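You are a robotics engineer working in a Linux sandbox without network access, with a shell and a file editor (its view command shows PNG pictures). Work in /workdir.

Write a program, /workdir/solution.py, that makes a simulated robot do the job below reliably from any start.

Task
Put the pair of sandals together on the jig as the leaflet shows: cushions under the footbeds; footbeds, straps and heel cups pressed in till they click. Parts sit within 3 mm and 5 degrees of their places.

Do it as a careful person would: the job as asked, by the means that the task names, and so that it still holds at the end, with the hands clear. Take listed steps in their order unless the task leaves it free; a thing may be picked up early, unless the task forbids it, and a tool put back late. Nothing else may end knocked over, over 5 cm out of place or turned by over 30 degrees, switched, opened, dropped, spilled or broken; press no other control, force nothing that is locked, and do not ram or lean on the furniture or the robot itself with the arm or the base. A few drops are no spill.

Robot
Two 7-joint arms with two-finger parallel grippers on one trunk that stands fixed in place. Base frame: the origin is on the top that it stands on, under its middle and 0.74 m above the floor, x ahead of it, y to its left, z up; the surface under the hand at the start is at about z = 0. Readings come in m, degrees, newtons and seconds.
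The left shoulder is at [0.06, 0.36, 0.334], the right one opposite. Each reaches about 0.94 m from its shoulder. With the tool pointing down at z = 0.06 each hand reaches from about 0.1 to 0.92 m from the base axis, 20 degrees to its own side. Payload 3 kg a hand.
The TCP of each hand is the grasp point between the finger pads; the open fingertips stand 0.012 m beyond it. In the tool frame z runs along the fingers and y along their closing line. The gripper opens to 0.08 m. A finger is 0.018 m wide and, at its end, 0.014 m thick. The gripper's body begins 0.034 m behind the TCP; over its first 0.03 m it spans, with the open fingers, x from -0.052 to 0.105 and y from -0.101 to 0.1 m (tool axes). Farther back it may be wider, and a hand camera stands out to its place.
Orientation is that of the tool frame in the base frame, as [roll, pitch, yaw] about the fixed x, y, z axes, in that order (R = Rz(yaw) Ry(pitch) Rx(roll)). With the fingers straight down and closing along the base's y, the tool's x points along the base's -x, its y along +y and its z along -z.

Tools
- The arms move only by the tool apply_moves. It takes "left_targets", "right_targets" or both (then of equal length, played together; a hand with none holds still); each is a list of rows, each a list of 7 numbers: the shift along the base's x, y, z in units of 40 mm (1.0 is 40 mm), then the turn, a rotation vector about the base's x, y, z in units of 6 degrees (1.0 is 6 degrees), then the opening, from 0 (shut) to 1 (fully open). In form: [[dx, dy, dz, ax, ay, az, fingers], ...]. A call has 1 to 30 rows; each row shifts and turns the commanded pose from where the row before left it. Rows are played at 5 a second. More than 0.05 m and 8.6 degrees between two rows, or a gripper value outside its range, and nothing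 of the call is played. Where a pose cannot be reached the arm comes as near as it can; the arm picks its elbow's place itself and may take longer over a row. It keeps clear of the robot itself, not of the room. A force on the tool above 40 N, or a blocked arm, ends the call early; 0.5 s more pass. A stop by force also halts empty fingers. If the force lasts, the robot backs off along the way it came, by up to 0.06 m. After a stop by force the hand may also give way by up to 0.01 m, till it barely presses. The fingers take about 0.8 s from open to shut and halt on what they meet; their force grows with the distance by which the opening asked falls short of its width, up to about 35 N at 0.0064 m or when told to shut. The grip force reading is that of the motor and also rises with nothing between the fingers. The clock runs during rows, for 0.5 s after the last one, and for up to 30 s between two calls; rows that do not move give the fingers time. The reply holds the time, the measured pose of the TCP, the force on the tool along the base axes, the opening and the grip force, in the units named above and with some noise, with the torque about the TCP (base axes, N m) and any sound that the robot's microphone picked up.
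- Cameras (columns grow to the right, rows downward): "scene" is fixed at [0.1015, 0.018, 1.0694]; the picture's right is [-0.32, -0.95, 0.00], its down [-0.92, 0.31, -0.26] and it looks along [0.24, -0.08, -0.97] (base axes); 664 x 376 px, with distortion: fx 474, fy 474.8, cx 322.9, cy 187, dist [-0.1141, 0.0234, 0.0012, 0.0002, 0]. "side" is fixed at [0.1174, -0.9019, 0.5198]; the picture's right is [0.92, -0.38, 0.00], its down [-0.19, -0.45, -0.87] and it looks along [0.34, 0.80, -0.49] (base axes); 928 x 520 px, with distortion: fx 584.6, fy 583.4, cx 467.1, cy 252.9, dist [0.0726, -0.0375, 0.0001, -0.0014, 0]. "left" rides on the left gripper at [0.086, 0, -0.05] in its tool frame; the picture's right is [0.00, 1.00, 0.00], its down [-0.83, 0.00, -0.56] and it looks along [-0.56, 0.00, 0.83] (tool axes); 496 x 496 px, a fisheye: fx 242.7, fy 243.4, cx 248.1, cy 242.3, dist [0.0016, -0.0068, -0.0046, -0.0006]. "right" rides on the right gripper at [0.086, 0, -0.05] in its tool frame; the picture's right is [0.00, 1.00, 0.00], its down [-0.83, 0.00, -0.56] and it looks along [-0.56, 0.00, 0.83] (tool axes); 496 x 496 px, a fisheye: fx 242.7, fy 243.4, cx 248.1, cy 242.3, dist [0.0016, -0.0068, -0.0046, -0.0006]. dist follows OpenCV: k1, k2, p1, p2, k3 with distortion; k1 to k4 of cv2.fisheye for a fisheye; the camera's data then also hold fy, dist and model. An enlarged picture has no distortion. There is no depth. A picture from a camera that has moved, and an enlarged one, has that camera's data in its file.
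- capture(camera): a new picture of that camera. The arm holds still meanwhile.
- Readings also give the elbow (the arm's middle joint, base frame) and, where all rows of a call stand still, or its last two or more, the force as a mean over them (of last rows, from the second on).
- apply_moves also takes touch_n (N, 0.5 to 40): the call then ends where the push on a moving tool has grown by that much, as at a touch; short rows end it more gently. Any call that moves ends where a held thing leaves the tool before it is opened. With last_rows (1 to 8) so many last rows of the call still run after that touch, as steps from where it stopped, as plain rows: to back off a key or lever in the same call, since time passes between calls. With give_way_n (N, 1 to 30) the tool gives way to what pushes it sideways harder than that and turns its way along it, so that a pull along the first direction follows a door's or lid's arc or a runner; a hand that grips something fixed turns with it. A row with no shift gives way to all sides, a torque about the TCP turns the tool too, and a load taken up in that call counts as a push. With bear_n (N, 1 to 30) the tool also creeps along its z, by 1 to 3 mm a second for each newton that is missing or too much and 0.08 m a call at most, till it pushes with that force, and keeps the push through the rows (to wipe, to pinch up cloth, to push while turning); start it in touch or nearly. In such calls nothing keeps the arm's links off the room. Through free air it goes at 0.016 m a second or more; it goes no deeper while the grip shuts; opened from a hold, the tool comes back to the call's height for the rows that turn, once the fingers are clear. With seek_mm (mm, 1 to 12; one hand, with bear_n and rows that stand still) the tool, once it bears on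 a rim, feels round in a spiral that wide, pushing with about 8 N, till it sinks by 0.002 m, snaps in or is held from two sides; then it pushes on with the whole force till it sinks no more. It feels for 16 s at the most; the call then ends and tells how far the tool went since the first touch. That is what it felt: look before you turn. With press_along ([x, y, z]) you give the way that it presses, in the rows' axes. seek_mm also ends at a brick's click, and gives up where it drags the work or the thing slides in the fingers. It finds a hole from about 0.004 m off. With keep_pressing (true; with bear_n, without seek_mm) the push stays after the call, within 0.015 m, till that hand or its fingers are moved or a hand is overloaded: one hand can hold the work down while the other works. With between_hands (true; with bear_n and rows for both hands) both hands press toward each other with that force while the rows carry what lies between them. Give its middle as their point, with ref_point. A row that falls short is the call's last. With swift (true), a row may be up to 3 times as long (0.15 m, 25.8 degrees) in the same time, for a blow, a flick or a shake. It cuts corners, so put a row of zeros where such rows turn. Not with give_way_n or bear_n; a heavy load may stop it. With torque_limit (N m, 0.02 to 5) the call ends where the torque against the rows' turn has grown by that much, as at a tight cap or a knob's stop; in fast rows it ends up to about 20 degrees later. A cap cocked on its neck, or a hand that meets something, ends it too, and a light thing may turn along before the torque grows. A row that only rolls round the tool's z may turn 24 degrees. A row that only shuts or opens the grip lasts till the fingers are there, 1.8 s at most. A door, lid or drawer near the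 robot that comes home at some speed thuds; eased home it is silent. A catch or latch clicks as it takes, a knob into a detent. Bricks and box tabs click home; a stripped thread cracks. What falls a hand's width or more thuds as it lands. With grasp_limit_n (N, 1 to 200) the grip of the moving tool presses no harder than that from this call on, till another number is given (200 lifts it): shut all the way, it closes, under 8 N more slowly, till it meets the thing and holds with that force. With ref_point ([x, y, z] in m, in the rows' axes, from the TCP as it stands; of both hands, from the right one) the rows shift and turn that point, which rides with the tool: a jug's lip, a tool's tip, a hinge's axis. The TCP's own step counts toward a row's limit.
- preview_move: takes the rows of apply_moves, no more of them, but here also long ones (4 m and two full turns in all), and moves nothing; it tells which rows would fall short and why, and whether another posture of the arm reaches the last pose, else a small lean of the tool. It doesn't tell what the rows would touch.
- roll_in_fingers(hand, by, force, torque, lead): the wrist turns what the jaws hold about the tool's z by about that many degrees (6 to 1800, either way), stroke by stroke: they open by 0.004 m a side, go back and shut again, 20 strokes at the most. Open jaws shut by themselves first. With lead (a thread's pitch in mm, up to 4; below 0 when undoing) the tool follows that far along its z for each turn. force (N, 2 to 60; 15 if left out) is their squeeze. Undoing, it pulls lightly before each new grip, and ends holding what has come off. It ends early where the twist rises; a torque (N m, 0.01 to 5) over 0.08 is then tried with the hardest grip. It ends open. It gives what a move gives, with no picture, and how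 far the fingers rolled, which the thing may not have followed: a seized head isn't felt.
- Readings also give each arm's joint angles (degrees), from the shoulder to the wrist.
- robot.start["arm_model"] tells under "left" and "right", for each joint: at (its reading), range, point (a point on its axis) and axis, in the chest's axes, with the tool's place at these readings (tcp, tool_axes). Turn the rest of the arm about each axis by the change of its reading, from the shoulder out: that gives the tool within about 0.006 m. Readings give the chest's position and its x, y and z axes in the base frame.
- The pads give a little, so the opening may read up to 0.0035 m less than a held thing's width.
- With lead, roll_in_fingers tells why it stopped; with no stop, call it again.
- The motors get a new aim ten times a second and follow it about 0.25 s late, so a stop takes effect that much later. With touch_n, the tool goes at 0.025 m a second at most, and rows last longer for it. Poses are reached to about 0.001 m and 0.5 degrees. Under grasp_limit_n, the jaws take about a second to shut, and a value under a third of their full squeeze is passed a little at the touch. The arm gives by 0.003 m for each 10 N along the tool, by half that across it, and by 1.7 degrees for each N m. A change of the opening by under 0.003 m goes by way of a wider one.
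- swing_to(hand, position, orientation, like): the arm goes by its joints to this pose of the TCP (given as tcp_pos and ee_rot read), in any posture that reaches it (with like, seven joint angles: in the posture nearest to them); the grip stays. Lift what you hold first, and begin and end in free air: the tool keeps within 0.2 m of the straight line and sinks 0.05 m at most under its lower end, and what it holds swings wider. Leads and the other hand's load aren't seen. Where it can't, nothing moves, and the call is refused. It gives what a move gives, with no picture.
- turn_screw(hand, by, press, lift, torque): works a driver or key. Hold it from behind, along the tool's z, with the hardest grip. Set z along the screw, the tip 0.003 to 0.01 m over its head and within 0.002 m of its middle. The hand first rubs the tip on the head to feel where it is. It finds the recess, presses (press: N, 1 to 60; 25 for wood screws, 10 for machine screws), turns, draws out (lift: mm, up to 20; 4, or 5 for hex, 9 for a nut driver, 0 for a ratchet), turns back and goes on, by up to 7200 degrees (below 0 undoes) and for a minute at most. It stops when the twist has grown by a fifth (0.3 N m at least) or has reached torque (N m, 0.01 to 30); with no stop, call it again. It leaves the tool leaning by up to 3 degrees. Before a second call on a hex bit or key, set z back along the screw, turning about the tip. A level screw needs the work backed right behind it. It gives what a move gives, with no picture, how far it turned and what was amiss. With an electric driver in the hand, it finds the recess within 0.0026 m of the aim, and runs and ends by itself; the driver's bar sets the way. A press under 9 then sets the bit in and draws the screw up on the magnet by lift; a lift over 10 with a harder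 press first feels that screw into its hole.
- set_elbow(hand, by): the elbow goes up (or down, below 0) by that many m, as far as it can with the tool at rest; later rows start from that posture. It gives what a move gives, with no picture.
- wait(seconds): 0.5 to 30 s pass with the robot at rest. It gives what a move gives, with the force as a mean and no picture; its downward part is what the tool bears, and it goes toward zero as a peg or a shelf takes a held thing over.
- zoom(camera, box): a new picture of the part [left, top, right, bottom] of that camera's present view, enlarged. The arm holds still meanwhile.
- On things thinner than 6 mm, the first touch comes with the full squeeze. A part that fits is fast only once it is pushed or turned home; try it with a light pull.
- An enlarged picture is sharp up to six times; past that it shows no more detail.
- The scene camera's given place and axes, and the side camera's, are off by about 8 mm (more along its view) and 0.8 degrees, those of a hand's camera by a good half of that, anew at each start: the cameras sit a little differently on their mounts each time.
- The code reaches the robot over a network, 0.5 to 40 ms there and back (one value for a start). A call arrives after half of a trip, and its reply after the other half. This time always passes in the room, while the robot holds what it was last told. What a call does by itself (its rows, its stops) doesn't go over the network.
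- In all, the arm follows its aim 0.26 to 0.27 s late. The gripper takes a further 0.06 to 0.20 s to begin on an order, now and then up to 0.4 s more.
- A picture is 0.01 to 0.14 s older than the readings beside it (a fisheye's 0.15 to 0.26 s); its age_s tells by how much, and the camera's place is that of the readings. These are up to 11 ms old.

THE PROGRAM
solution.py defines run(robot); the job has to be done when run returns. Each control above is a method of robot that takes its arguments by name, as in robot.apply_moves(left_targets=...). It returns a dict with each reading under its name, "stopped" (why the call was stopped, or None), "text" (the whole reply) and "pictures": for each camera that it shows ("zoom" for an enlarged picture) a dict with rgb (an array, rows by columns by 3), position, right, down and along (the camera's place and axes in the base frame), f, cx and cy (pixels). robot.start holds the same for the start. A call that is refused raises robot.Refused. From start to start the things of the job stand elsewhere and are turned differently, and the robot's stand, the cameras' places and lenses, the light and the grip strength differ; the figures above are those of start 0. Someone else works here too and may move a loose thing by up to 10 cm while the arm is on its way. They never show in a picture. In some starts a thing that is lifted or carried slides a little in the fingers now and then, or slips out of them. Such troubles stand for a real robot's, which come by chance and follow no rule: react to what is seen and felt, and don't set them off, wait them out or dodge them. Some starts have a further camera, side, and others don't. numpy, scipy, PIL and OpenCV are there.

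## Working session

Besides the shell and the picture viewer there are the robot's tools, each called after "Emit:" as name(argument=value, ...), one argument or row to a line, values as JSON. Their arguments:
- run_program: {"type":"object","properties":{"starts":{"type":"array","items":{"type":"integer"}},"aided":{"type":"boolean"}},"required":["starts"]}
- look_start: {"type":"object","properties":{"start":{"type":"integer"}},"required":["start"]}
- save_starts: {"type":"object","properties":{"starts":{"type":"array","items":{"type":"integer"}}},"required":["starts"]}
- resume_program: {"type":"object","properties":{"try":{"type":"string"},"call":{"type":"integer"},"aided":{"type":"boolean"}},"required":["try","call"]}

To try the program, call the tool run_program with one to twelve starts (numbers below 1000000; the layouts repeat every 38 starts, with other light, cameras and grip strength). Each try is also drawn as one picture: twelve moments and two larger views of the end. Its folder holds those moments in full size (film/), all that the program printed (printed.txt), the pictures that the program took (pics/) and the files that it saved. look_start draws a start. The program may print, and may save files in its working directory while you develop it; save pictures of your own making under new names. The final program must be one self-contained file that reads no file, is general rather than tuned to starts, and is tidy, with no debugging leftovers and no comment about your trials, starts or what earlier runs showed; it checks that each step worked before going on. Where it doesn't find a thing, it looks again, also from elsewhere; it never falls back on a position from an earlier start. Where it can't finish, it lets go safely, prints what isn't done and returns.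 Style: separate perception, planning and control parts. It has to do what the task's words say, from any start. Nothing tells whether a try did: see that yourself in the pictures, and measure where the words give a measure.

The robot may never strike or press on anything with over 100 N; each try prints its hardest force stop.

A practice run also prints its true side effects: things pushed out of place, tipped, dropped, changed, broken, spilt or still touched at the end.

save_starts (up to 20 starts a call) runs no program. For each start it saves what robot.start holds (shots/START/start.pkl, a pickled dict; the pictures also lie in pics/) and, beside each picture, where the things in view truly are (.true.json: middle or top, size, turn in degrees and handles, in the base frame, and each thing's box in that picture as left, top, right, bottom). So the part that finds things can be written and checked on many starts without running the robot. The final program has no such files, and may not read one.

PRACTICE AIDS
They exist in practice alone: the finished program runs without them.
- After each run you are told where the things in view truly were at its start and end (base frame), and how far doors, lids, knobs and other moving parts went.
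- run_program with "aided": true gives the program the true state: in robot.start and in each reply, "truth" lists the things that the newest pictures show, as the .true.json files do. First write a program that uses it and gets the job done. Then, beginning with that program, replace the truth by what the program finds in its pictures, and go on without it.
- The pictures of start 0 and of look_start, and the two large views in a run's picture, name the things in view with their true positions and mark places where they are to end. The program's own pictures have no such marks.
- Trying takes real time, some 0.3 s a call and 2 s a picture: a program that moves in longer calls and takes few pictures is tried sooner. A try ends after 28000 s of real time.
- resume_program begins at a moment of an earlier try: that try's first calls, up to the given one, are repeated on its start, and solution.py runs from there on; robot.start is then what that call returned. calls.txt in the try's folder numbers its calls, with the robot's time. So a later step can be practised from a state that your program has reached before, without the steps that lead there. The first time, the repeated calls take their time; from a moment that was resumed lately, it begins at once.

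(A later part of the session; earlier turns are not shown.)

Emit:
run_program(
  starts=[246,259,230,231,232,233,234,235,236,237,238,239],
)

```text
start 246: the program ran to its end; ended at 830 s after 731 calls; force stops 0; side effects: none; picture: runs/056_start246/film.png
truly, at the start (base frame, m): sandal jig middle [0.269, -0.226, 0.016], turned -89.0 degrees; left sandal sole middle [0.325, -0.062, 0.014], turned 0.0 degrees; heel cushion middle [0.233, 0.129, 0.005], turned -70.0 degrees; ball cushion middle [0.491, -0.055, 0.005], turned 45.0 degrees; right sandal sole middle [0.327, -0.4, 0.014], turned 1.0 degrees; heel cushion middle [0.477, -0.428, 0.005], turned 85.0 degrees; ball cushion middle [0.465, -0.56, 0.005], turned 21.0 degrees; left footbed middle [0.135, 0.07, 0.004], turned 109.0 degrees; toe strap middle [0.663, 0.035, 0.022], turned -48.0 degrees; instep strap middle [0.376, 0.034, 0.028], turned 147.0 degrees; ankle strap middle [0.502, -0.126, 0.032], turned -22.0 degrees; heel cup middle [0.489, 0.141, 0.026], turned -101.0 degrees; right footbed middle [0.331, -0.52, 0.004], turned -4.0 degrees; toe strap middle [0.531, -0.551, 0.022], turned -173.0 degrees; instep strap middle [0.155, -0.625, 0.028], turned -165.0 degrees; ankle strap middle [0.493, -0.318, 0.032], turned 20.0 degrees
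truly, at the end (base frame, m): sandal jig middle [0.269, -0.226, 0.016], turned -89.0 degrees; left sandal sole middle [0.275, -0.171, 0.035], turned 0.0 degrees; heel cushion middle [0.217, -0.171, 0.036], turned 19.0 degrees; ball cushion middle [0.315, -0.171, 0.036], turned 89.0 degrees; right sandal sole middle [0.278, -0.281, 0.035], turned 0.0 degrees; heel cushion middle [0.22, -0.282, 0.036], turned -124.0 degrees; ball cushion middle [0.318, -0.282, 0.036], turned 65.0 degrees; left footbed middle [0.276, -0.171, 0.045], turned 0.0 degrees; toe strap middle [0.317, -0.17, 0.052], turned -180.0 degrees; instep strap middle [0.275, -0.171, 0.058], turned -180.0 degrees; ankle strap middle [0.235, -0.171, 0.062], turned 0.0 degrees; heel cup middle [0.198, -0.171, 0.056], turned 0.0 degrees; right footbed middle [0.279, -0.282, 0.045], turned 0.0 degrees; toe strap middle [0.32, -0.281, 0.052], turned -180.0 degrees; instep strap middle [0.278, -0.282, 0.058], turned -180.0 degrees; ankle strap middle [0.238, -0.282, 0.062], turned -180.0 degrees
Trying again: there is no room for the hand.
Both sandals are together.

start 259: the program ran to its end; ended at 919 s after 804 calls; force stops 0; side effects: none; picture: runs/056_start259/film.png
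truly, at the start (base frame, m): sandal jig middle [0.335, -0.19, 0.016], turned -90.0 degrees; left sandal sole middle [0.297, -0.013, 0.014], turned 2.0 degrees; heel cushion middle [0.474, 0.065, 0.005], turned -37.0 degrees; ball cushion middle [0.441, 0.158, 0.005], turned -11.0 degrees; right sandal sole middle [0.313, -0.363, 0.014], turned -4.0 degrees; heel cushion middle [0.4, -0.505, 0.005], turned 35.0 degrees; ball cushion middle [0.582, -0.506, 0.005], turned 120.0 degrees; left footbed middle [0.248, 0.107, 0.004], turned -21.0 degrees; toe strap middle [0.659, 0.078, 0.022], turned -84.0 degrees; instep strap middle [0.482, -0.025, 0.028], turned 25.0 degrees; ankle strap middle [0.49, -0.123, 0.032], turned -3.0 degrees; heel cup middle [0.576, 0.182, 0.026], turned 93.0 degrees; right footbed middle [0.274, -0.466, 0.004], turned 2.0 degrees; toe strap middle [0.462, -0.448, 0.022], turned -80.0 degrees; instep strap middle [0.477, -0.538, 0.028], turned -148.0 degrees; ankle strap middle [0.449, -0.366, 0.032], turned 3.0 degrees
truly, at the end (base frame, m): sandal jig middle [0.335, -0.19, 0.016], turned -90.0 degrees; left sandal sole middle [0.342, -0.133, 0.035], turned 0.0 degrees; heel cushion middle [0.285, -0.134, 0.036], turned -36.0 degrees; ball cushion middle [0.383, -0.133, 0.036], turned -41.0 degrees; right sandal sole middle [0.343, -0.245, 0.035], turned 0.0 degrees; heel cushion middle [0.286, -0.246, 0.036], turned 156.0 degrees; ball cushion middle [0.384, -0.246, 0.036], turned 119.0 degrees; left footbed middle [0.343, -0.133, 0.045], turned 0.0 degrees; toe strap middle [0.384, -0.133, 0.052], turned 0.0 degrees; instep strap middle [0.342, -0.133, 0.058], turned 1.0 degrees; ankle strap middle [0.302, -0.133, 0.062], turned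 1.0 degrees; heel cup middle [0.265, -0.133, 0.056], turned 1.0 degrees; right footbed middle [0.344, -0.245, 0.045], turned 1.0 degrees; toe strap middle [0.385, -0.245, 0.052], turned 0.0 degrees; instep strap middle [0.343, -0.245, 0.058], turned -180.0 degrees; ankle strap middle [0.303, -0.245, 0.062], turned 0.0 degrees
Trying again: the toe strap isn't where it was.
Both sandals are together.

start 230: the program ran to its end; ended at 1146 s after 880 calls; force stops 0; side effects: none; picture: runs/056_start230/film.png
truly, at the start (base frame, m): sandal jig middle [0.285, -0.19, 0.016], turned -90.0 degrees; left sandal sole middle [0.278, -0.017, 0.014], turned -3.0 degrees; heel cushion middle [0.404, 0.185, 0.005], turned 35.0 degrees; ball cushion middle [0.145, 0.069, 0.005], turned 120.0 degrees; right sandal sole middle [0.238, -0.359, 0.014], turned 0.0 degrees; heel cushion middle [0.463, -0.478, 0.005], turned 53.0 degrees; ball cushion middle [0.279, -0.569, 0.005], turned -101.0 degrees; left footbed middle [0.276, 0.082, 0.004], turned 0.0 degrees; toe strap middle [0.435, 0.097, 0.022], turned -173.0 degrees; instep strap middle [0.513, 0.161, 0.028], turned 60.0 degrees; ankle strap middle [0.456, -0.18, 0.032], turned -9.0 degrees; heel cup middle [0.309, 0.159, 0.026], turned -35.0 degrees; right footbed middle [0.261, -0.49, 0.004], turned 0.0 degrees; toe strap middle [0.542, -0.404, 0.022], turned 18.0 degrees; instep strap middle [0.441, -0.339, 0.028], turned -10.0 degrees; ankle strap middle [0.445, -0.253, 0.032], turned 3.0 degrees
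truly, at the end (base frame, m): sandal jig middle [0.285, -0.19, 0.016], turned -90.0 degrees; left sandal sole middle [0.294, -0.134, 0.035], turned 0.0 degrees; heel cushion middle [0.236, -0.134, 0.036], turned -26.0 degrees; right sandal sole middle [0.292, -0.247, 0.035], turned 0.0 degrees; heel cushion middle [0.234, -0.247, 0.036], turned 85.0 degrees; ball cushion middle [0.332, -0.247, 0.036], turned 94.0 degrees; left footbed middle [0.295, -0.134, 0.045], turned 0.0 degrees; toe strap middle [0.336, -0.134, 0.052], turned -180.0 degrees; instep strap middle [0.294, -0.134, 0.058], turned 0.0 degrees; ankle strap middle [0.254, -0.134, 0.062], turned 0.0 degrees; heel cup middle [0.217, -0.134, 0.056], turned 0.0 degrees; right footbed middle [0.293, -0.247, 0.045], turned 0.0 degrees; toe strap middle [0.334, -0.247, 0.052], turned 180.0 degrees; instep strap middle [0.292, -0.247, 0.058], turned 179.0 degrees; ankle strap middle [0.252, -0.247, 0.062], turned 0.0 degrees; heel cup middle [0.215, -0.246, 0.056], turned 0.0 degrees
Trying again: the right sole slipped out of the fingers.
Trying again: the instep strap slipped out of the fingers.
Both sandals are together.

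start 231: the program ran to its end; ended at 843 s after 729 calls; force stops 0; side effects: none; picture: runs/056_start231/film.png
truly, at the start (base frame, m): sandal jig middle [0.335, 0.01, 0.016], turned -90.0 degrees; left sandal sole middle [0.326, 0.188, 0.014], turned -2.0 degrees; heel cushion middle [0.56, 0.335, 0.005], turned 90.0 degrees; ball cushion middle [0.06, 0.145, 0.005], turned -5.0 degrees; right sandal sole middle [0.322, -0.161, 0.014], turned 1.0 degrees; heel cushion middle [0.473, -0.363, 0.005], turned 51.0 degrees; ball cushion middle [0.413, -0.353, 0.005], turned 71.0 degrees; left footbed middle [0.326, 0.282, 0.004], turned 0.0 degrees; toe strap middle [0.142, 0.212, 0.022], turned -26.0 degrees; instep strap middle [0.345, 0.366, 0.028], turned -44.0 degrees; ankle strap middle [0.491, 0.129, 0.032], turned 7.0 degrees; heel cup middle [0.498, 0.372, 0.026], turned -79.0 degrees; right footbed middle [0.389, -0.267, 0.004], turned 1.0 degrees; toe strap middle [0.557, -0.242, 0.022], turned 74.0 degrees; instep strap middle [0.483, -0.095, 0.028], turned 174.0 degrees; ankle strap middle [0.495, 0.006, 0.032], turned 15.0 degrees
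truly, at the end (base frame, m): sandal jig middle [0.335, 0.01, 0.016], turned -90.0 degrees; left sandal sole middle [0.344, 0.067, 0.035], turned -1.0 degrees; heel cushion middle [0.287, 0.068, 0.036], turned 88.0 degrees; ball cushion middle [0.384, 0.066, 0.036], turned -141.0 degrees; right sandal sole middle [0.343, -0.045, 0.035], turned 0.0 degrees; heel cushion middle [0.285, -0.046, 0.036], turned 141.0 degrees; ball cushion middle [0.383, -0.045, 0.036], turned 131.0 degrees; left footbed middle [0.345, 0.067, 0.045], turned -1.0 degrees; toe strap middle [0.386, 0.066, 0.052], turned -1.0 degrees; instep strap middle [0.344, 0.067, 0.058], turned -1.0 degrees; ankle strap middle [0.304, 0.068, 0.062], turned -1.0 degrees; heel cup middle [0.267, 0.068, 0.056], turned -1.0 degrees; right footbed middle [0.344, -0.045, 0.045], turned 0.0 degrees; toe strap middle [0.385, -0.045, 0.052], turned 180.0 degrees; instep strap middle [0.343, -0.045, 0.058], turned 180.0 degrees; ankle strap middle [0.303, -0.045, 0.062], turned 0.0 degrees
Trying again: the heel cup slipped out of the fingers.
Both sandals are together.

start 232: the program ran to its end; ended at 932 s after 788 calls; force stops 1, the hardest at 40 N; side effects: none; picture: runs/056_start232/film.png
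truly, at the start (base frame, m): sandal jig middle [0.285, -0.19, 0.016], turned -90.0 degrees; left sandal sole middle [0.262, -0.009, 0.014], turned -1.0 degrees; heel cushion middle [0.398, -0.046, 0.005], turned -12.0 degrees; ball cushion middle [0.318, 0.182, 0.005], turned -67.0 degrees; right sandal sole middle [0.235, -0.37, 0.014], turned -2.0 degrees; heel cushion middle [0.45, -0.431, 0.005], turned -179.0 degrees; ball cushion middle [0.11, -0.55, 0.005], turned -26.0 degrees; left footbed middle [0.142, 0.134, 0.004], turned 172.0 degrees; toe strap middle [0.398, 0.149, 0.022], turned -144.0 degrees; instep strap middle [0.442, 0.015, 0.028], turned -3.0 degrees; ankle strap middle [0.437, -0.139, 0.032], turned -3.0 degrees; heel cup middle [0.492, 0.114, 0.026], turned 127.0 degrees; right footbed middle [0.256, -0.506, 0.004], turned -5.0 degrees; toe strap middle [0.423, -0.52, 0.022], turned 97.0 degrees; instep strap middle [0.571, -0.552, 0.028], turned 128.0 degrees; ankle strap middle [0.434, -0.265, 0.032], turned 7.0 degrees
truly, at the end (base frame, m): sandal jig middle [0.285, -0.19, 0.016], turned -90.0 degrees; left sandal sole middle [0.294, -0.134, 0.035], turned 0.0 degrees; heel cushion middle [0.236, -0.133, 0.036], turned -104.0 degrees; ball cushion middle [0.334, -0.134, 0.036], turned -9.0 degrees; right sandal sole middle [0.294, -0.245, 0.035], turned -1.0 degrees; heel cushion middle [0.235, -0.244, 0.036], turned 38.0 degrees; ball cushion middle [0.334, -0.245, 0.036], turned 153.0 degrees; left footbed middle [0.294, -0.134, 0.045], turned 0.0 degrees; toe strap middle [0.336, -0.134, 0.052], turned -180.0 degrees; instep strap middle [0.294, -0.134, 0.058], turned 0.0 degrees; ankle strap middle [0.254, -0.134, 0.062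], turned 0.0 degrees; heel cup middle [0.216, -0.134, 0.056], turned 0.0 degrees; right footbed middle [0.294, -0.245, 0.045], turned -1.0 degrees; toe strap middle [0.336, -0.246, 0.052], turned 179.0 degrees; instep strap middle [0.294, -0.245, 0.058], turned -1.0 degrees; ankle strap middle [0.254, -0.244, 0.062], turned 0.0 degrees
Trying again: the right sole slipped out of the fingers.
Trying again: the hand met something on its way down.
Both sandals are together.

start 233: the program ran to its end; ended at 812 s after 730 calls; force stops 0; side effects: none; picture: runs/056_start233/film.png
truly, at the start (base frame, m): sandal jig middle [0.335, -0.49, 0.016], turned -90.0 degrees; left sandal sole middle [0.271, -0.318, 0.014], turned -3.0 degrees; heel cushion middle [0.2, -0.23, 0.005], turned -15.0 degrees; ball cushion middle [0.466, -0.114, 0.005], turned 155.0 degrees; right sandal sole middle [0.078, -0.539, 0.014], turned -7.0 degrees; heel cushion middle [0.047, -0.764, 0.005], turned -123.0 degrees; ball cushion middle [0.192, -0.746, 0.005], turned 92.0 degrees; left footbed middle [0.343, -0.214, 0.004], turned -2.0 degrees; toe strap middle [0.533, -0.269, 0.022], turned 18.0 degrees; instep strap middle [0.466, -0.311, 0.028], turned -73.0 degrees; ankle strap middle [0.486, -0.455, 0.032], turned -12.0 degrees; heel cup middle [0.554, -0.177, 0.026], turned 134.0 degrees; right footbed middle [0.323, -0.804, 0.004], turned 9.0 degrees; toe strap middle [0.469, -0.805, 0.022], turned 170.0 degrees; instep strap middle [0.61, -0.827, 0.028], turned 20.0 degrees; ankle strap middle [0.48, -0.657, 0.032], turned 13.0 degrees
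truly, at the end (base frame, m): sandal jig middle [0.335, -0.49, 0.016], turned -90.0 degrees; left sandal sole middle [0.343, -0.435, 0.035], turned 0.0 degrees; heel cushion middle [0.284, -0.435, 0.036], turned -16.0 degrees; ball cushion middle [0.383, -0.434, 0.036], turned 6.0 degrees; right sandal sole middle [0.342, -0.546, 0.035], turned 0.0 degrees; heel cushion middle [0.284, -0.547, 0.036], turned 27.0 degrees; ball cushion middle [0.381, -0.547, 0.036], turned 122.0 degrees; left footbed middle [0.344, -0.435, 0.045], turned 0.0 degrees; toe strap middle [0.385, -0.434, 0.052], turned 0.0 degrees; instep strap middle [0.343, -0.434, 0.058], turned 180.0 degrees; ankle strap middle [0.303, -0.435, 0.062], turned 0.0 degrees; heel cup middle [0.266, -0.435, 0.056], turned 0.0 degrees; right footbed middle [0.343, -0.546, 0.045], turned 0.0 degrees; toe strap middle [0.384, -0.546, 0.052], turned -180.0 degrees; instep strap middle [0.342, -0.546, 0.058], turned 0.0 degrees; ankle strap middle [0.302, -0.546, 0.062], turned 0.0 degrees
Both sandals are together.

start 234: the program ran to its end; ended at 894 s after 785 calls; force stops 0; side effects: none; picture: runs/056_start234/film.png
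truly, at the start (base frame, m): sandal jig middle [0.335, -0.19, 0.016], turned -90.0 degrees; left sandal sole middle [0.345, -0.02, 0.014], turned -2.0 degrees; heel cushion middle [0.107, -0.131, 0.005], turned 10.0 degrees; ball cushion middle [0.381, 0.071, 0.005], turned -134.0 degrees; right sandal sole middle [0.316, -0.365, 0.014], turned -4.0 degrees; heel cushion middle [0.172, -0.166, 0.005], turned 139.0 degrees; ball cushion middle [0.462, -0.519, 0.005], turned -115.0 degrees; left footbed middle [0.244, 0.116, 0.004], turned -3.0 degrees; toe strap middle [0.506, 0.152, 0.022], turned 103.0 degrees; instep strap middle [0.077, -0.052, 0.028], turned -83.0 degrees; ankle strap middle [0.486, -0.082, 0.032], turned 0.0 degrees; heel cup middle [0.433, 0.154, 0.026], turned 167.0 degrees; right footbed middle [0.305, -0.473, 0.004], turned 8.0 degrees; toe strap middle [0.602, -0.503, 0.022], turned 47.0 degrees; instep strap middle [0.467, -0.445, 0.028], turned -14.0 degrees; ankle strap middle [0.492, -0.338, 0.032], turned -16.0 degrees
truly, at the end (base frame, m): sandal jig middle [0.335, -0.19, 0.016], turned -90.0 degrees; left sandal sole middle [0.342, -0.135, 0.035], turned 0.0 degrees; heel cushion middle [0.285, -0.134, 0.036], turned 39.0 degrees; ball cushion middle [0.383, -0.135, 0.036], turned -165.0 degrees; right sandal sole middle [0.343, -0.245, 0.035], turned 0.0 degrees; heel cushion middle [0.286, -0.245, 0.036], turned -131.0 degrees; ball cushion middle [0.383, -0.245, 0.036], turned -175.0 degrees; left footbed middle [0.343, -0.135, 0.045], turned -1.0 degrees; toe strap middle [0.384, -0.135, 0.052], turned 0.0 degrees; instep strap middle [0.342, -0.134, 0.058], turned 180.0 degrees; ankle strap middle [0.302, -0.134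, 0.062], turned 0.0 degrees; heel cup middle [0.265, -0.134, 0.056], turned 0.0 degrees; right footbed middle [0.344, -0.245, 0.045], turned 0.0 degrees; toe strap middle [0.385, -0.245, 0.052], turned 0.0 degrees; instep strap middle [0.343, -0.245, 0.058], turned 1.0 degrees; ankle strap middle [0.303, -0.246, 0.062], turned 0.0 degrees
Trying again: the toe strap slipped out of the fingers.
Both sandals are together.

start 235: the program ran to its end; ended at 789 s after 712 calls; force stops 0; side effects: none; picture: runs/056_start235/film.png
truly, at the start (base frame, m): sandal jig middle [0.335, -0.14, 0.016], turned -90.0 degrees; left sandal sole middle [0.325, 0.038, 0.014], turned 0.0 degrees; heel cushion middle [0.154, 0.25, 0.005], turned -59.0 degrees; ball cushion middle [0.481, 0.141, 0.005], turned -175.0 degrees; right sandal sole middle [0.385, -0.313, 0.014], turned 3.0 degrees; heel cushion middle [0.341, -0.495, 0.005], turned 80.0 degrees; ball cushion middle [0.581, -0.408, 0.005], turned 57.0 degrees; left footbed middle [0.286, 0.164, 0.004], turned -12.0 degrees; toe strap middle [0.479, 0.022, 0.022], turned 53.0 degrees; instep strap middle [0.466, 0.24, 0.028], turned 16.0 degrees; ankle strap middle [0.49, -0.101, 0.032], turned 25.0 degrees; heel cup middle [0.559, 0.248, 0.026], turned 155.0 degrees; right footbed middle [0.286, -0.409, 0.004], turned -1.0 degrees; toe strap middle [0.502, -0.462, 0.022], turned -30.0 degrees; instep strap middle [0.419, -0.511, 0.028], turned -139.0 degrees; ankle strap middle [0.509, -0.185, 0.032], turned 3.0 degrees
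truly, at the end (base frame, m): sandal jig middle [0.335, -0.14, 0.016], turned -90.0 degrees; left sandal sole middle [0.343, -0.085, 0.035], turned 0.0 degrees; heel cushion middle [0.285, -0.084, 0.036], turned 28.0 degrees; ball cushion middle [0.383, -0.085, 0.036], turned 66.0 degrees; right sandal sole middle [0.343, -0.196, 0.035], turned 1.0 degrees; heel cushion middle [0.285, -0.197, 0.036], turned -70.0 degrees; ball cushion middle [0.383, -0.195, 0.036], turned 104.0 degrees; left footbed middle [0.344, -0.085, 0.045], turned 0.0 degrees; toe strap middle [0.385, -0.085, 0.052], turned 0.0 degrees; instep strap middle [0.343, -0.085, 0.058], turned 0.0 degrees; ankle strap middle [0.303, -0.085, 0.062], turned 0.0 degrees; heel cup middle [0.265, -0.085, 0.056], turned 0.0 degrees; right footbed middle [0.344, -0.196, 0.045], turned 1.0 degrees; toe strap middle [0.385, -0.195, 0.052], turned 0.0 degrees; instep strap middle [0.343, -0.196, 0.058], turned -179.0 degrees; ankle strap middle [0.303, -0.197, 0.062], turned 1.0 degrees
Both sandals are together.

start 236: the program ran to its end; ended at 961 s after 820 calls; force stops 0; side effects: none; picture: runs/056_start236/film.png
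truly, at the start (base frame, m): sandal jig middle [0.335, 0.01, 0.016], turned -90.0 degrees; left sandal sole middle [0.349, 0.189, 0.014], turned -1.0 degrees; heel cushion middle [0.645, 0.277, 0.005], turned 52.0 degrees; ball cushion middle [0.358, 0.363, 0.005], turned -87.0 degrees; right sandal sole middle [0.325, -0.168, 0.014], turned 0.0 degrees; heel cushion middle [0.157, -0.288, 0.005], turned -5.0 degrees; ball cushion middle [0.237, -0.305, 0.005], turned 93.0 degrees; left footbed middle [0.326, 0.282, 0.004], turned 0.0 degrees; toe strap middle [0.543, 0.28, 0.022], turned 71.0 degrees; instep strap middle [0.496, -0.115, 0.028], turned 152.0 degrees; ankle strap middle [0.504, 0.133, 0.032], turned -19.0 degrees; heel cup middle [0.462, 0.352, 0.026], turned -22.0 degrees; right footbed middle [0.36, -0.261, 0.004], turned 0.0 degrees; toe strap middle [0.611, -0.322, 0.022], turned -168.0 degrees; instep strap middle [0.415, -0.332, 0.028], turned -75.0 degrees; ankle strap middle [0.51, -0.03, 0.032], turned 9.0 degrees
truly, at the end (base frame, m): sandal jig middle [0.335, 0.01, 0.016], turned -90.0 degrees; left sandal sole middle [0.343, 0.065, 0.035], turned 0.0 degrees; heel cushion middle [0.285, 0.065, 0.036], turned 57.0 degrees; ball cushion middle [0.383, 0.066, 0.036], turned -28.0 degrees; right sandal sole middle [0.343, -0.045, 0.035], turned 0.0 degrees; heel cushion middle [0.285, -0.044, 0.036], turned -4.0 degrees; ball cushion middle [0.383, -0.045, 0.036], turned 138.0 degrees; left footbed middle [0.343, 0.065, 0.045], turned 0.0 degrees; toe strap middle [0.385, 0.065, 0.052], turned 0.0 degrees; instep strap middle [0.343, 0.065, 0.058], turned 180.0 degrees; ankle strap middle [0.303, 0.065, 0.062], turned 0.0 degrees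; heel cup middle [0.265, 0.065, 0.056], turned 0.0 degrees; right footbed middle [0.344, -0.045, 0.045], turned 0.0 degrees; toe strap middle [0.385, -0.046, 0.052], turned 179.0 degrees; instep strap middle [0.343, -0.045, 0.058], turned 0.0 degrees; ankle strap middle [0.303, -0.045, 0.062], turned 0.0 degrees
Trying again: the heel cup isn't where it was.
Both sandals are together.

start 237: the program ran to its end; ended at 879 s after 778 calls; force stops 0; side effects: none; picture: runs/056_start237/film.png
truly, at the start (base frame, m): sandal jig middle [0.335, -0.29, 0.016], turned -90.0 degrees; left sandal sole middle [0.325, -0.112, 0.014], turned 0.0 degrees; heel cushion middle [0.435, 0.129, 0.005], turned -171.0 degrees; ball cushion middle [0.408, 0.054, 0.005], turned 56.0 degrees; right sandal sole middle [0.32, -0.464, 0.014], turned 4.0 degrees; heel cushion middle [0.156, -0.479, 0.005], turned -59.0 degrees; ball cushion middle [0.137, -0.684, 0.005], turned -149.0 degrees; left footbed middle [0.35, -0.021, 0.004], turned 0.0 degrees; toe strap middle [0.523, 0.025, 0.022], turned -49.0 degrees; instep strap middle [0.475, -0.1, 0.028], turned 130.0 degrees; ankle strap middle [0.482, -0.178, 0.032], turned -7.0 degrees; heel cup middle [0.321, 0.081, 0.026], turned 161.0 degrees; right footbed middle [0.353, -0.618, 0.004], turned 77.0 degrees; toe strap middle [0.499, -0.523, 0.022], turned -98.0 degrees; instep strap middle [0.597, -0.523, 0.028], turned 45.0 degrees; ankle strap middle [0.493, -0.301, 0.032], turned 12.0 degrees
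truly, at the end (base frame, m): sandal jig middle [0.335, -0.29, 0.016], turned -90.0 degrees; left sandal sole middle [0.343, -0.234, 0.035], turned 0.0 degrees; heel cushion middle [0.286, -0.234, 0.036], turned 129.0 degrees; ball cushion middle [0.383, -0.234, 0.036], turned 25.0 degrees; right sandal sole middle [0.343, -0.345, 0.035], turned 0.0 degrees; heel cushion middle [0.285, -0.345, 0.036], turned 61.0 degrees; ball cushion middle [0.384, -0.345, 0.036], turned 31.0 degrees; left footbed middle [0.344, -0.234, 0.045], turned -1.0 degrees; toe strap middle [0.385, -0.234, 0.052], turned 0.0 degrees; instep strap middle [0.343, -0.234, 0.058], turned 180.0 degrees; ankle strap middle [0.303, -0.234, 0.062], turned 0.0 degrees; heel cup middle [0.266, -0.345, 0.056], turned 0.0 degrees; right footbed middle [0.344, -0.345, 0.045], turned 0.0 degrees; toe strap middle [0.385, -0.345, 0.052], turned 0.0 degrees; instep strap middle [0.343, -0.345, 0.058], turned 180.0 degrees; ankle strap middle [0.303, -0.345, 0.062], turned 0.0 degrees
Trying again: the hand met something on its way down.
Trying again: the hand met something on its way down.
Trying again: there is no room for the hand.
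Trying again: the hand met something on its way down.
Trying again: the hand met something on its way down.
Trying again: the hand met something on its way down.
Both sandals are together.

start 238: the program ran to its end; ended at 1027 s after 823 calls; force stops 0; side effects: none; picture: runs/056_start238/film.png
truly, at the start (base frame, m): sandal jig middle [0.335, -0.14, 0.016], turned -90.0 degrees; left sandal sole middle [0.331, 0.035, 0.014], turned -5.0 degrees; heel cushion middle [0.163, -0.004, 0.005], turned -149.0 degrees; ball cushion middle [0.381, 0.213, 0.005], turned -29.0 degrees; right sandal sole middle [0.24, -0.307, 0.014], turned 0.0 degrees; heel cushion middle [0.311, -0.523, 0.005], turned 25.0 degrees; ball cushion middle [0.39, -0.475, 0.005], turned -159.0 degrees; left footbed middle [0.323, 0.135, 0.004], turned 1.0 degrees; toe strap middle [0.447, 0.235, 0.022], turned -151.0 degrees; instep strap middle [0.514, 0.225, 0.028], turned -44.0 degrees; ankle strap middle [0.501, -0.12, 0.032], turned 7.0 degrees; heel cup middle [0.475, 0.109, 0.026], turned -18.0 degrees; right footbed middle [0.256, -0.408, 0.004], turned 5.0 degrees; toe strap middle [0.478, -0.325, 0.022], turned -42.0 degrees; instep strap middle [0.481, -0.497, 0.028], turned -153.0 degrees; ankle strap middle [0.393, -0.324, 0.032], turned 1.0 degrees
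truly, at the end (base frame, m): sandal jig middle [0.335, -0.14, 0.016], turned -90.0 degrees; left sandal sole middle [0.343, -0.084, 0.035], turned -1.0 degrees; ball cushion middle [0.383, -0.083, 0.036], turned -60.0 degrees; right sandal sole middle [0.343, -0.195, 0.035], turned 1.0 degrees; heel cushion middle [0.285, -0.196, 0.036], turned -155.0 degrees; ball cushion middle [0.382, -0.194, 0.036], turned -114.0 degrees; left footbed middle [0.344, -0.084, 0.045], turned 0.0 degrees; toe strap middle [0.385, -0.084, 0.052], turned 180.0 degrees; instep strap middle [0.343, -0.083, 0.058], turned 0.0 degrees; ankle strap middle [0.303, -0.083, 0.062], turned -1.0 degrees; heel cup middle [0.266, -0.083, 0.056], turned -1.0 degrees; right footbed middle [0.343, -0.195, 0.045], turned 1.0 degrees; toe strap middle [0.385, -0.195, 0.052], turned 1.0 degrees; instep strap middle [0.343, -0.195, 0.058], turned -180.0 degrees; ankle strap middle [0.303, -0.196, 0.062], turned 0.0 degrees; heel cup middle [0.265, -0.196, 0.056], turned 0.0 degrees
Trying again: the right sole can't be put in as it sits in the fingers.
Trying again: the left footbed slipped out of the fingers.
Trying again: the left footbed slipped out of the fingers.
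Both sandals are together.

start 239: the program ran to its end; ended at 833 s after 747 calls; force stops 0; side effects: none; picture: runs/056_start239/film.png
truly, at the start (base frame, m): sandal jig middle [0.335, -0.14, 0.016], turned -90.0 degrees; left sandal sole middle [0.313, 0.03, 0.014], turned 1.0 degrees; heel cushion middle [0.31, 0.235, 0.005], turned 11.0 degrees; ball cushion middle [0.432, 0.254, 0.005], turned 76.0 degrees; right sandal sole middle [0.352, -0.315, 0.014], turned 4.0 degrees; heel cushion middle [0.57, -0.496, 0.005], turned 147.0 degrees; ball cushion middle [0.323, -0.517, 0.005], turned 136.0 degrees; left footbed middle [0.267, 0.148, 0.004], turned -8.0 degrees; toe strap middle [0.504, 0.166, 0.022], turned 101.0 degrees; instep strap middle [0.454, 0.083, 0.028], turned -12.0 degrees; ankle strap middle [0.495, -0.014, 0.032], turned -5.0 degrees; heel cup middle [0.414, 0.172, 0.026], turned 31.0 degrees; right footbed middle [0.328, -0.43, 0.004], turned 2.0 degrees; toe strap middle [0.129, -0.157, 0.022], turned 5.0 degrees; instep strap middle [0.588, -0.413, 0.028], turned -16.0 degrees; ankle strap middle [0.492, -0.136, 0.032], turned 27.0 degrees
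truly, at the end (base frame, m): sandal jig middle [0.335, -0.14, 0.016], turned -90.0 degrees; left sandal sole middle [0.342, -0.084, 0.035], turned 0.0 degrees; heel cushion middle [0.283, -0.085, 0.036], turned -109.0 degrees; right sandal sole middle [0.342, -0.196, 0.035], turned 0.0 degrees; heel cushion middle [0.284, -0.195, 0.036], turned -63.0 degrees; ball cushion middle [0.382, -0.197, 0.036], turned 2.0 degrees; left footbed middle [0.342, -0.084, 0.045], turned 0.0 degrees; toe strap middle [0.384, -0.084, 0.052], turned 0.0 degrees; instep strap middle [0.342, -0.084, 0.058], turned 0.0 degrees; ankle strap middle [0.302, -0.084, 0.062], turned 0.0 degrees; heel cup middle [0.264, -0.084, 0.056], turned 0.0 degrees; right footbed middle [0.342, -0.196, 0.045], turned 0.0 degrees; toe strap middle [0.384, -0.196, 0.052], turned 0.0 degrees; instep strap middle [0.342, -0.196, 0.058], turned 0.0 degrees; ankle strap middle [0.302, -0.196, 0.062], turned 0.0 degrees; heel cup middle [0.264, -0.196, 0.056], turned 0.0 degrees
Both sandals are together.
```

```bash
cd /workdir; cp solution.py dev/final_056.py; ls runs/056_start237 runs/056_start237/film; cat runs/056_start237/printed.txt; grep -n -i -E "touch|stop" runs/056_start237/calls.txt | head -60 | cut -c1-220
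```

```text
runs/056_start237:
calls.txt
film
film.png
pics
printed.txt
solution.py

runs/056_start237/film:
00_0s.png
01_34s.png
02_74s.png
03_101s.png
04_155s.png
05_214s.png
06_298s.png
07_409s.png
08_563s.png
09_657s.png
10_774s.png
11_879s.png
Trying again: the hand met something on its way down.
Trying again: the hand met something on its way down.
Trying again: there is no room for the hand.
Trying again: the hand met something on its way down.
Trying again: the hand met something on its way down.
Trying again: the hand met something on its way down.
Both sandals are together.
```

View /workdir/runs/056_start237/film.png

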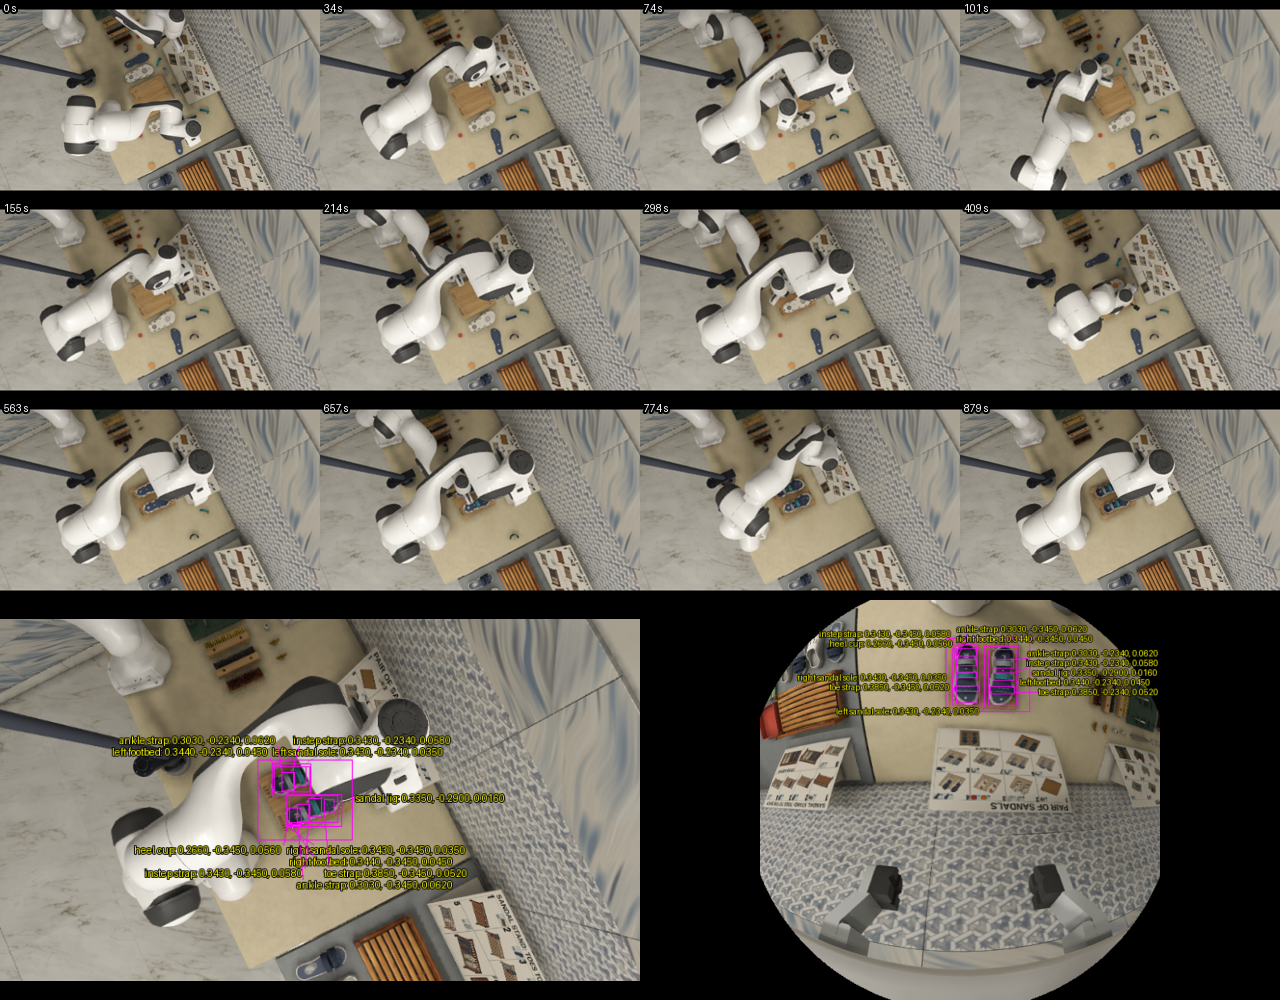

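```bash
cd /workdir; head -130 runs/056_start237/calls.txt | cut -c1-160; ls runs/056_start237/pics | head -60
```

```text
1 2.3 s swing_to
2 4.6 s swing_to
3 6.5 s swing_to
4 7.6 s wait
5 7.6 s capture
6 8.3 s zoom
7 9.7 s apply_moves
8 10.7 s wait
9 10.8 s capture
10 11.9 s apply_moves
11 12.9 s wait
12 13.0 s capture
13 15.5 s swing_to
14 16.6 s wait
15 16.6 s capture
16 17.7 s apply_moves
17 18.7 s wait
18 18.7 s capture
19 19.9 s apply_moves
20 20.9 s wait
21 20.9 s capture
22 22.2 s swing_to
23 23.3 s wait
24 23.3 s capture
25 24.5 s apply_moves
26 25.5 s wait
27 25.5 s capture
28 26.7 s apply_moves
29 27.7 s wait
30 27.7 s capture
31 29.0 s swing_to
32 30.0 s wait
33 30.1 s capture
34 31.2 s apply_moves
35 32.2 s wait
36 32.3 s capture
37 33.4 s apply_moves
38 34.5 s wait
39 34.5 s capture
40 36.8 s swing_to
41 37.8 s wait
42 37.9 s capture
43 39.2 s apply_moves
44 40.2 s wait
45 40.2 s capture
46 41.4 s apply_moves
47 42.4 s wait
48 42.4 s capture
49 44.8 s swing_to
50 46.7 s swing_to
51 47.7 s wait
52 47.7 s capture
53 48.7 s apply_moves
54 49.8 s wait
55 49.8 s capture
56 50.9 s apply_moves
57 52.0 s wait
58 52.0 s capture
59 62.1 s swing_to
60 63.1 s wait
61 63.2 s zoom
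62 67.4 s swing_to
63 68.4 s wait
64 68.4 s zoom
65 74.2 s swing_to
66 75.3 s wait
67 75.3 s zoom
68 77.4 s swing_to
69 78.5 s wait
70 78.5 s capture
71 83.5 s swing_to
72 84.5 s wait
73 84.5 s zoom
74 87.6 s swing_to
75 90.9 s swing_to
76 91.9 s wait
77 91.9 s zoom
78 96.2 s swing_to
79 97.2 s wait
80 97.3 s capture
81 101.5 s swing_to
82 102.5 s wait
83 102.5 s zoom
84 105.0 s swing_to
85 106.1 s wait
86 106.1 s capture
87 110.3 s swing_to
88 111.3 s wait
89 111.3 s zoom
90 123.8 s swing_to
91 124.9 s wait
92 124.9 s capture
93 127.0 s zoom
94 127.9 s zoom
95 130.2 s zoom
96 131.0 s zoom
97 131.9 s zoom
98 132.4 s zoom
99 133.1 s zoom
100 133.6 s zoom
101 133.8 s zoom
102 134.4 s zoom
103 134.7 s zoom
104 137.4 s zoom
105 137.4 s zoom
106 137.8 s zoom
107 138.6 s zoom
108 138.9 s zoom
109 139.3 s zoom
110 140.9 s swing_to
111 141.9 s wait
112 142.0 s capture
113 143.2 s zoom
114 145.5 s zoom
115 146.2 s zoom
116 146.8 s zoom
117 147.2 s zoom
118 147.7 s zoom
119 149.4 s zoom
120 149.8 s zoom
121 151.7 s swing_to
122 152.7 s wait
123 152.7 s capture
124 154.7 s zoom
125 155.5 s zoom
126 158.2 s zoom
127 159.1 s zoom
128 161.1 s zoom
129 163.2 s swing_to
130 164.3 s wait
000_left.json
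000_left.png
000_right.json
000_right.png
000_scene.json
000_scene.png
000_side.json
000_side.png
006_right.json
006_right.png
007_zoom.json
007_zoom.png
010_right.json
010_right.png
014_right.json
014_right.png
017_right.json
017_right.png
021_right.json
021_right.png
024_right.json
024_right.png
028_right.json
028_right.png
031_right.json
031_right.png
034_right.json
034_right.png
038_right.json
038_right.png
041_right.json
041_right.png
045_right.json
045_right.png
048_right.json
048_right.png
052_right.json
052_right.png
055_right.json
055_right.png
060_left.json
060_left.png
063_left.json
063_left.png
067_left.json
067_left.png
071_zoom.json
071_zoom.png
075_zoom.json
075_zoom.png
079_zoom.json
079_zoom.png
082_left.json
082_left.png
086_zoom.json
086_zoom.png
091_zoom.json
091_zoom.png
095_right.json
095_right.png
```

```bash
cd /workdir; cat dev/hooks.py; ls dev/src; grep -n "met something" -B45 -A40 solution.py | sed -n 1,200p
```

```text
# ---- development hooks (not part of the final program) ----
import os, pickle, time, traceback, json
np.set_printoptions(precision=2,suppress=True,linewidth=220)
_LOG=open('dev.txt','w',buffering=1); _N=[0]; _J=[None]; _TRUTH=[None]; _T0=time.time()
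def _log(*a):
    t=_J[0].mover.body.readings['time'] if _J[0] else 0
    print(f'{t:7.1f}',*a,file=_LOG)
def _e(a,b):
    s,r=difference(b,a); return np.r_[s/MM,r/DEG].round(1)
def _overlay(v,t,others,text):
    im=v.rgb[...,::-1].copy()
    for p,c in ((t[0],None),):
        tr=_trace(v,p,others,max(.5*MM,1.3*v.pixel_size(p.middle)))
        met=(tr.strengths*np.exp(-.5*(tr.distances/max(.8*MM,1.3*v.pixel_size(p.middle)))**2)).max(1,initial=0)
        for u,m in zip(v.project(tr.points),met): cv2.circle(im,tuple(int(round(a)) for a in u),1,(0,255,0) if m>.35 else (0,0,255),-1)
    cv2.putText(im,text,(3,14),0,.45,(0,0,0),3);cv2.putText(im,text,(3,14),0,.45,(0,255,255),1)
    return im
_trace=trace_edges; _align=align
def _true(kind,pose):
    if not _TRUTH[0]: return ''
    m=Thing(kind,pose).middle; L=[t for t in _TRUTH[0] if t['name'].replace('sandal ','')==kind.name]
    if not L: return ''
    t=min(L,key=lambda t:length(m-t['centre'])); per=360/kind.turns
    dy=(np.degrees(np.arctan2(pose[1,0],pose[0,0]))-t['yaw']-(90 if kind is JIG else 0)+per/2)%per-per/2
    return f"TRUE-err {((m-t['centre'])/MM).round(1)} yaw {dy*(kind.turns<3):.1f} tilt {lean(pose)/DEG:.1f}/{t['tilt']}"
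def align(views,thing,others,loose,reach,pivot=None,**k):
    import sys
    who=sys._getframe(1).f_code.co_name; corr=views[0].eye.correction
    m=_align(views,thing,others,loose,reach,pivot,**k)
    if _IN: _ML.append((views,Thing(thing.kind,thing.pose),list(others),loose,reach,pivot,m)); return m
    if who in('matches','<listcomp>','<genexpr>','glance','fitted'): return m
    return _rec(who,corr,views,thing,others,loose,reach,pivot,m,k)
_IN=[]
def _group(name):
    f=getattr(Scout,name)
    def g(self,*a):
        _IN.append(1); _ML.clear()
        try: return f(self,*a)
        finally:
            _IN.clear()
            if _ML:
                i=max(range(len(_ML)),key=lambda i:_ML[i][-1].edges+any(t.pose is _ML[i][-1].pose for t in self.scene.things))
                _rec(name+(f'*{i}' if i else ''),_ML[0][0][0].eye.correction,*_ML[0][:-1],_ML[i][-1],{})
    setattr(Scout,name,g)
for _n in ('measure_load','sits','study'): _group(_n)
_ML=[]
def _rec(who,corr,views,thing,others,loose,reach,pivot,m,k):
    _N[0]+=1; v=views[0]
    _log(f'  #{_N[0]} {who} {thing.kind.name} e{m.edges:.2f} c{m.colour:.2f} s{m.sight:.2f} d',_e(m.pose,thing.pose),_true(thing.kind,m.pose), _e(v.eye.correction,np.eye(4)) if k else '')
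    os.makedirs('fits',exist_ok=True)
    try: cv2.imwrite(f'fits/{_N[0]}.jpg',_overlay(v,[Thing(thing.kind,m.pose)],others,f'{_N[0]} {who} {thing.kind.name} {m.edges:.2f}'),[1,85])
    except Exception as e: _log('overlay',e)
    pickle.dump(dict(who=who,views=[x.no for x in views],corr=corr,cast=v.eye.cast,kind=thing.kind.name,pose=thing.pose,others=[(o.kind.name,o.pose) for o in others],loose=loose,reach=reach,pivot=pivot,out=tuple(m),truth=_TRUTH[0]),open('fits.pkl','ab'))
    return m
_view=Arm.view; _V=[0]
def _v(self,*a,**k):
    v=_view(self,*a,**k); _V[0]+=1; v.no=_V[0]
    d={k:x for k,x in v.__dict__.items() if k not in('eye','rgb')}; d['jpg']=cv2.imencode('.jpg',v.rgb[...,::-1],[1,96,cv2.IMWRITE_JPEG_SAMPLING_FACTOR,cv2.IMWRITE_JPEG_SAMPLING_FACTOR_444])[1]; d['hand']=self.hand; d['corr']=v.eye.correction; d['cast']=v.eye.cast; d['time']=self.body.readings['time']
    pickle.dump(d,open('views.pkl','ab')); return v
Arm.view=_v
def _wrap(cls,name,fmt=lambda *a,**k:'',post=None):
    f=getattr(cls,name,None)
    if f is None: return
    def g(self,*a,**k):
        _log(name,fmt(*a,**k))
        try: r=f(self,*a,**k)
        except Setback as s:
            if not hasattr(s,'seen'): s.seen=1; _log('SETBACK in',name,':',s,np.round(_J[0].mover.arm.reading('joint angles')))
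            raise
        if post: post(self,r)
        return r
    setattr(cls,name,g)
def _dump(tag):
    j=_J[0]; sc=j.scene
    pickle.dump(dict(things=[(t.kind.name,t.pose,t.merit,None if t.base is None else sc.things.index(t.base)) for t in sc.things],obstacles=sc.obstacles.astype(np.float16)[:0 if tag[0]=='t' else None],bare=sc.bare.astype(np.float16)[:0 if tag[0]=='t' else None],eyes={h:(a.eye.correction,a.eye.cast) for h,a in j.mover.arms.items()},model=_START['arm_model'],chest=_START['chest position']),open(f'scene_{tag}.pkl','wb'))
def _post_bear(self,r):
    for t in self.scene.things: _log('   found',t.kind.name,t.middle.round(3),round(t.merit,2),'lean',round(lean(t.pose)/DEG))
    _dump('0')
_wrap(Scout,'get_bearings',post=_post_bear)
for _n in ('survey','calibrate'): _wrap(Scout,_n)
_wrap(Scout,'search_near',lambda p,k:f'{p.round(3)} {[x.name for x in k]}')
_wrap(Scout,'study',lambda g:f'{g.kind.name} {g.middle.round(3)} {g.merit:.2f}')
_wrap(Job,'step',lambda k,s:f'======== {k.name} {s} real {time.time()-_T0:.0f} cpu {time.process_time():.0f}')
_wrap(Job,'pick',lambda t:_dump('t%d'%_J[0].mover.body.readings['time']) or f'{t.hand} {t.part.kind.name} at {t.part.middle.round(3)} lean {lean(t.part.pose)/DEG:.0f} hold {np.round(t.hold.point)} w{t.hold.width:.0f} tilt {lean(t.pick.tool@frame(rotation=DOWN))/DEG:.0f} cost {t.cost:.1f} lift {t.pick.lift:.3f}')
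for _n in ('insert','set_down','lower_here','wind_up','inspect'): _wrap(Job,_n)
_call=Body.call
def _c(self,control,**k):
    try: r=_call(self,control,**k)
    except Setback as s: _log('    REFUSED',control,k.get('position'),np.round(k.get('like',0)),s); raise
    R=self.readings; extra=[x for x in R['text'].split('\n') if not x.startswith(('left_','left joints','right_','right joints','chest','time','stopped','truth','stops so far'))]
    h=_J[0].mover.arm.hand
    if control!='wait' or r or extra:
        rows=k.get(h+'_targets'); d=f"{len(rows)}x {(np.sum(rows,0)[:3]*40).round(1)} f{rows[-1][6]*80:.0f}" if rows else ''
        _log('   ',control[:5],d,{a:b for a,b in k.items() if a.endswith(('_n','_mm'))} or '',R[h+'_tcp_pos'],'F',R[h+'_wrist_force'],'op',R[h+'_opening'],(r or '').replace('stopped in ','').replace('the force on the tool changed by as much as was asked','TOUCH').split('; the comm')[0][:150],[e[:110] for e in extra] or '',np.round(R[h+'_joint angles']) if control=='swing_to' else '')
    return r
Body.call=_c
_run=run
def run(robot):
    global _START
    _START=robot.start
    class Proxy:
        def __getattr__(self,n):
            f=getattr(robot,n)
            if n in('start','Refused'): return f
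            def g(**k):
                r=f(**k)
                if 'truth' in r: _TRUTH[0]=r['truth']
                return r
            return g
    init=Job.__init__
    def _i(self,r): init(self,r); _J[0]=self
    Job.__init__=_i
    import threading,_thread
    dog=threading.Timer(2400,_thread.interrupt_main); dog.daemon=True; dog.start()
    dog2=threading.Timer(2500,lambda:os._exit(1)); dog2.daemon=True; dog2.start()
    try: _run(Proxy())
    except (Exception,KeyboardInterrupt): traceback.print_exc(file=_LOG); print(traceback.format_exc()[-900:])
    dog.cancel(); dog2.cancel()
    _dump('end'); _log('END real',round(time.time()-_T0),'cpu',round(time.process_time()))
00_base.py
10_parts.py
20_view.py
22_fit.py
24_search.py
26_stereo.py
40_kin.py
45_plan.py
60_control.py
70_scout.py
80_job.py
1617-
1618-    def __init__(self, body, hand):
1619-        start = body.robot.start
1620-        self.body, self.hand, self.eye = body, hand, Eye()
1621-        self.chain = Chain(start["arm_model"][hand], start["chest position"])
1622-        self.finder = View(start["pictures"][hand], self.eye, self.tool, self.opening)
1623-        self.fingers = 1.0
1624-
1625-    def reading(self, name):
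1626-        return self.body.readings[f"{self.hand}_{name}"]
1627-
1628-    @property
1629-    def tool(self):
1630-        rotation = Rotation.from_euler("xyz", self.reading("ee_rot"), degrees=True)
1631-        return frame(self.reading("tcp_pos"), rotation.as_matrix())
1632-
1633-    @property
1634-    def posture(self):
1635-        return np.radians(self.reading("joint angles")) * self.chain.signs
1636-
1637-    @property
1638-    def opening(self):
1639-        return self.reading("opening")
1640-
1641-    @property
1642-    def touches(self):
1643-        return length(self.reading("wrist_force")) > 4.5
1644-
1645-    def rows(self, shift=np.zeros(3), spin=np.zeros(3), count=1):
1646-        return [np.r_[shift / count / self.ROW_SHIFT, spin / count / self.ROW_TURN, self.fingers].tolist()] * count
1647-
1648-    def play(self, rows, **options):
1649-        return self.body.call("apply_moves", **{f"{self.hand}_targets": rows}, **options)
1650-
1651-    def move(self, target, step=25 * MM, **options):
1652-        """Goes straight to a pose, by so much a row."""
1653-        shift, spin = difference(self.tool, target)
1654-        count = int(max(length(shift) / step, length(spin) / self.ROW_TURN)) + 1
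1655-        return self.play(self.rows(shift, spin, min(count, 30)), **options)
1656-
1657-    def sink(self, target):
1658-        """Goes straight to a pose; where that is further down, slowly and only till the hand meets something."""
1659-        if target[2, 3] > self.tool[2, 3]:
1660-            self.move(target, 12 * MM)
1661-        elif self.move(target, 5 * MM, touch_n=6) and self.tool[2, 3] > target[2, 3] + 2.5 * MM:
1662:            raise Setback("the hand met something on its way down")
1663-
1664-    def plunge(self, entry, depth, force):
1665-        """Goes to a pose in one row, which strays the least, and then slowly further down till it touches."""
1666-        rows = self.rows(*difference(self.tool, entry)) + self.rows(-depth * Z, count=1 + int(depth / (1.5 * MM)))
1667-        if "blocked" in (self.play(rows, touch_n=force) or ""):
1668-            raise Setback("the arm is blocked")
1669-
1670-    def settle(self, target, tolerance):
1671-        """Corrects what a move has left over, till the tool is within a tolerance of a pose or touches something."""
1672-        for done in range(7):
1673-            shift, spin = difference(self.tool, target)
1674-            if self.touches or (length(shift * (1, 1, 0.4)) < tolerance and length(spin) < 0.5 * DEG):
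1675-                return
1676-            if done > 2 and length(shift) > 4 * MM:
1677-                raise Setback("the arm falls short of a pose")
1678-            self.move(target, 12 * MM, touch_n=8)
1679-
1680-    def swing(self, posture, halvings=3):
1681-        """Goes to a posture by the joints; where the robot refuses that, in halves."""
1682-        tool = self.chain.tool(posture)
1683-        angles = Rotation.from_matrix(tool[:3, :3]).as_euler("xyz", degrees=True)
1684-        try:
1685-            return self.body.call("swing_to", hand=self.hand, position=tool[:3, 3].tolist(),
1686-                                  orientation=angles.tolist(), like=np.degrees(posture * self.chain.signs).tolist())
1687-        except Setback:
1688-            if not halvings:
1689-                raise
1690-        return self.swing((self.posture + posture) / 2, halvings - 1) or self.swing(posture, halvings - 1)
1691-
1692-    def grip(self, opening):
1693-        if abs(opening / WIDEST - self.fingers) > 0.01:
1694-            self.fingers = float(np.clip(opening / WIDEST, 0, 1))
1695-            self.play(self.rows())
1696-
1697-    def grip_softly(self):
1698-        """Shuts the fingers slowly, so that they don't fling what they shift, and only then squeezes."""
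1699-        self.fingers = 0.0
1700-        for force in (3, 200):
1701-            self.play(self.rows(), grasp_limit_n=force)
1702-
```

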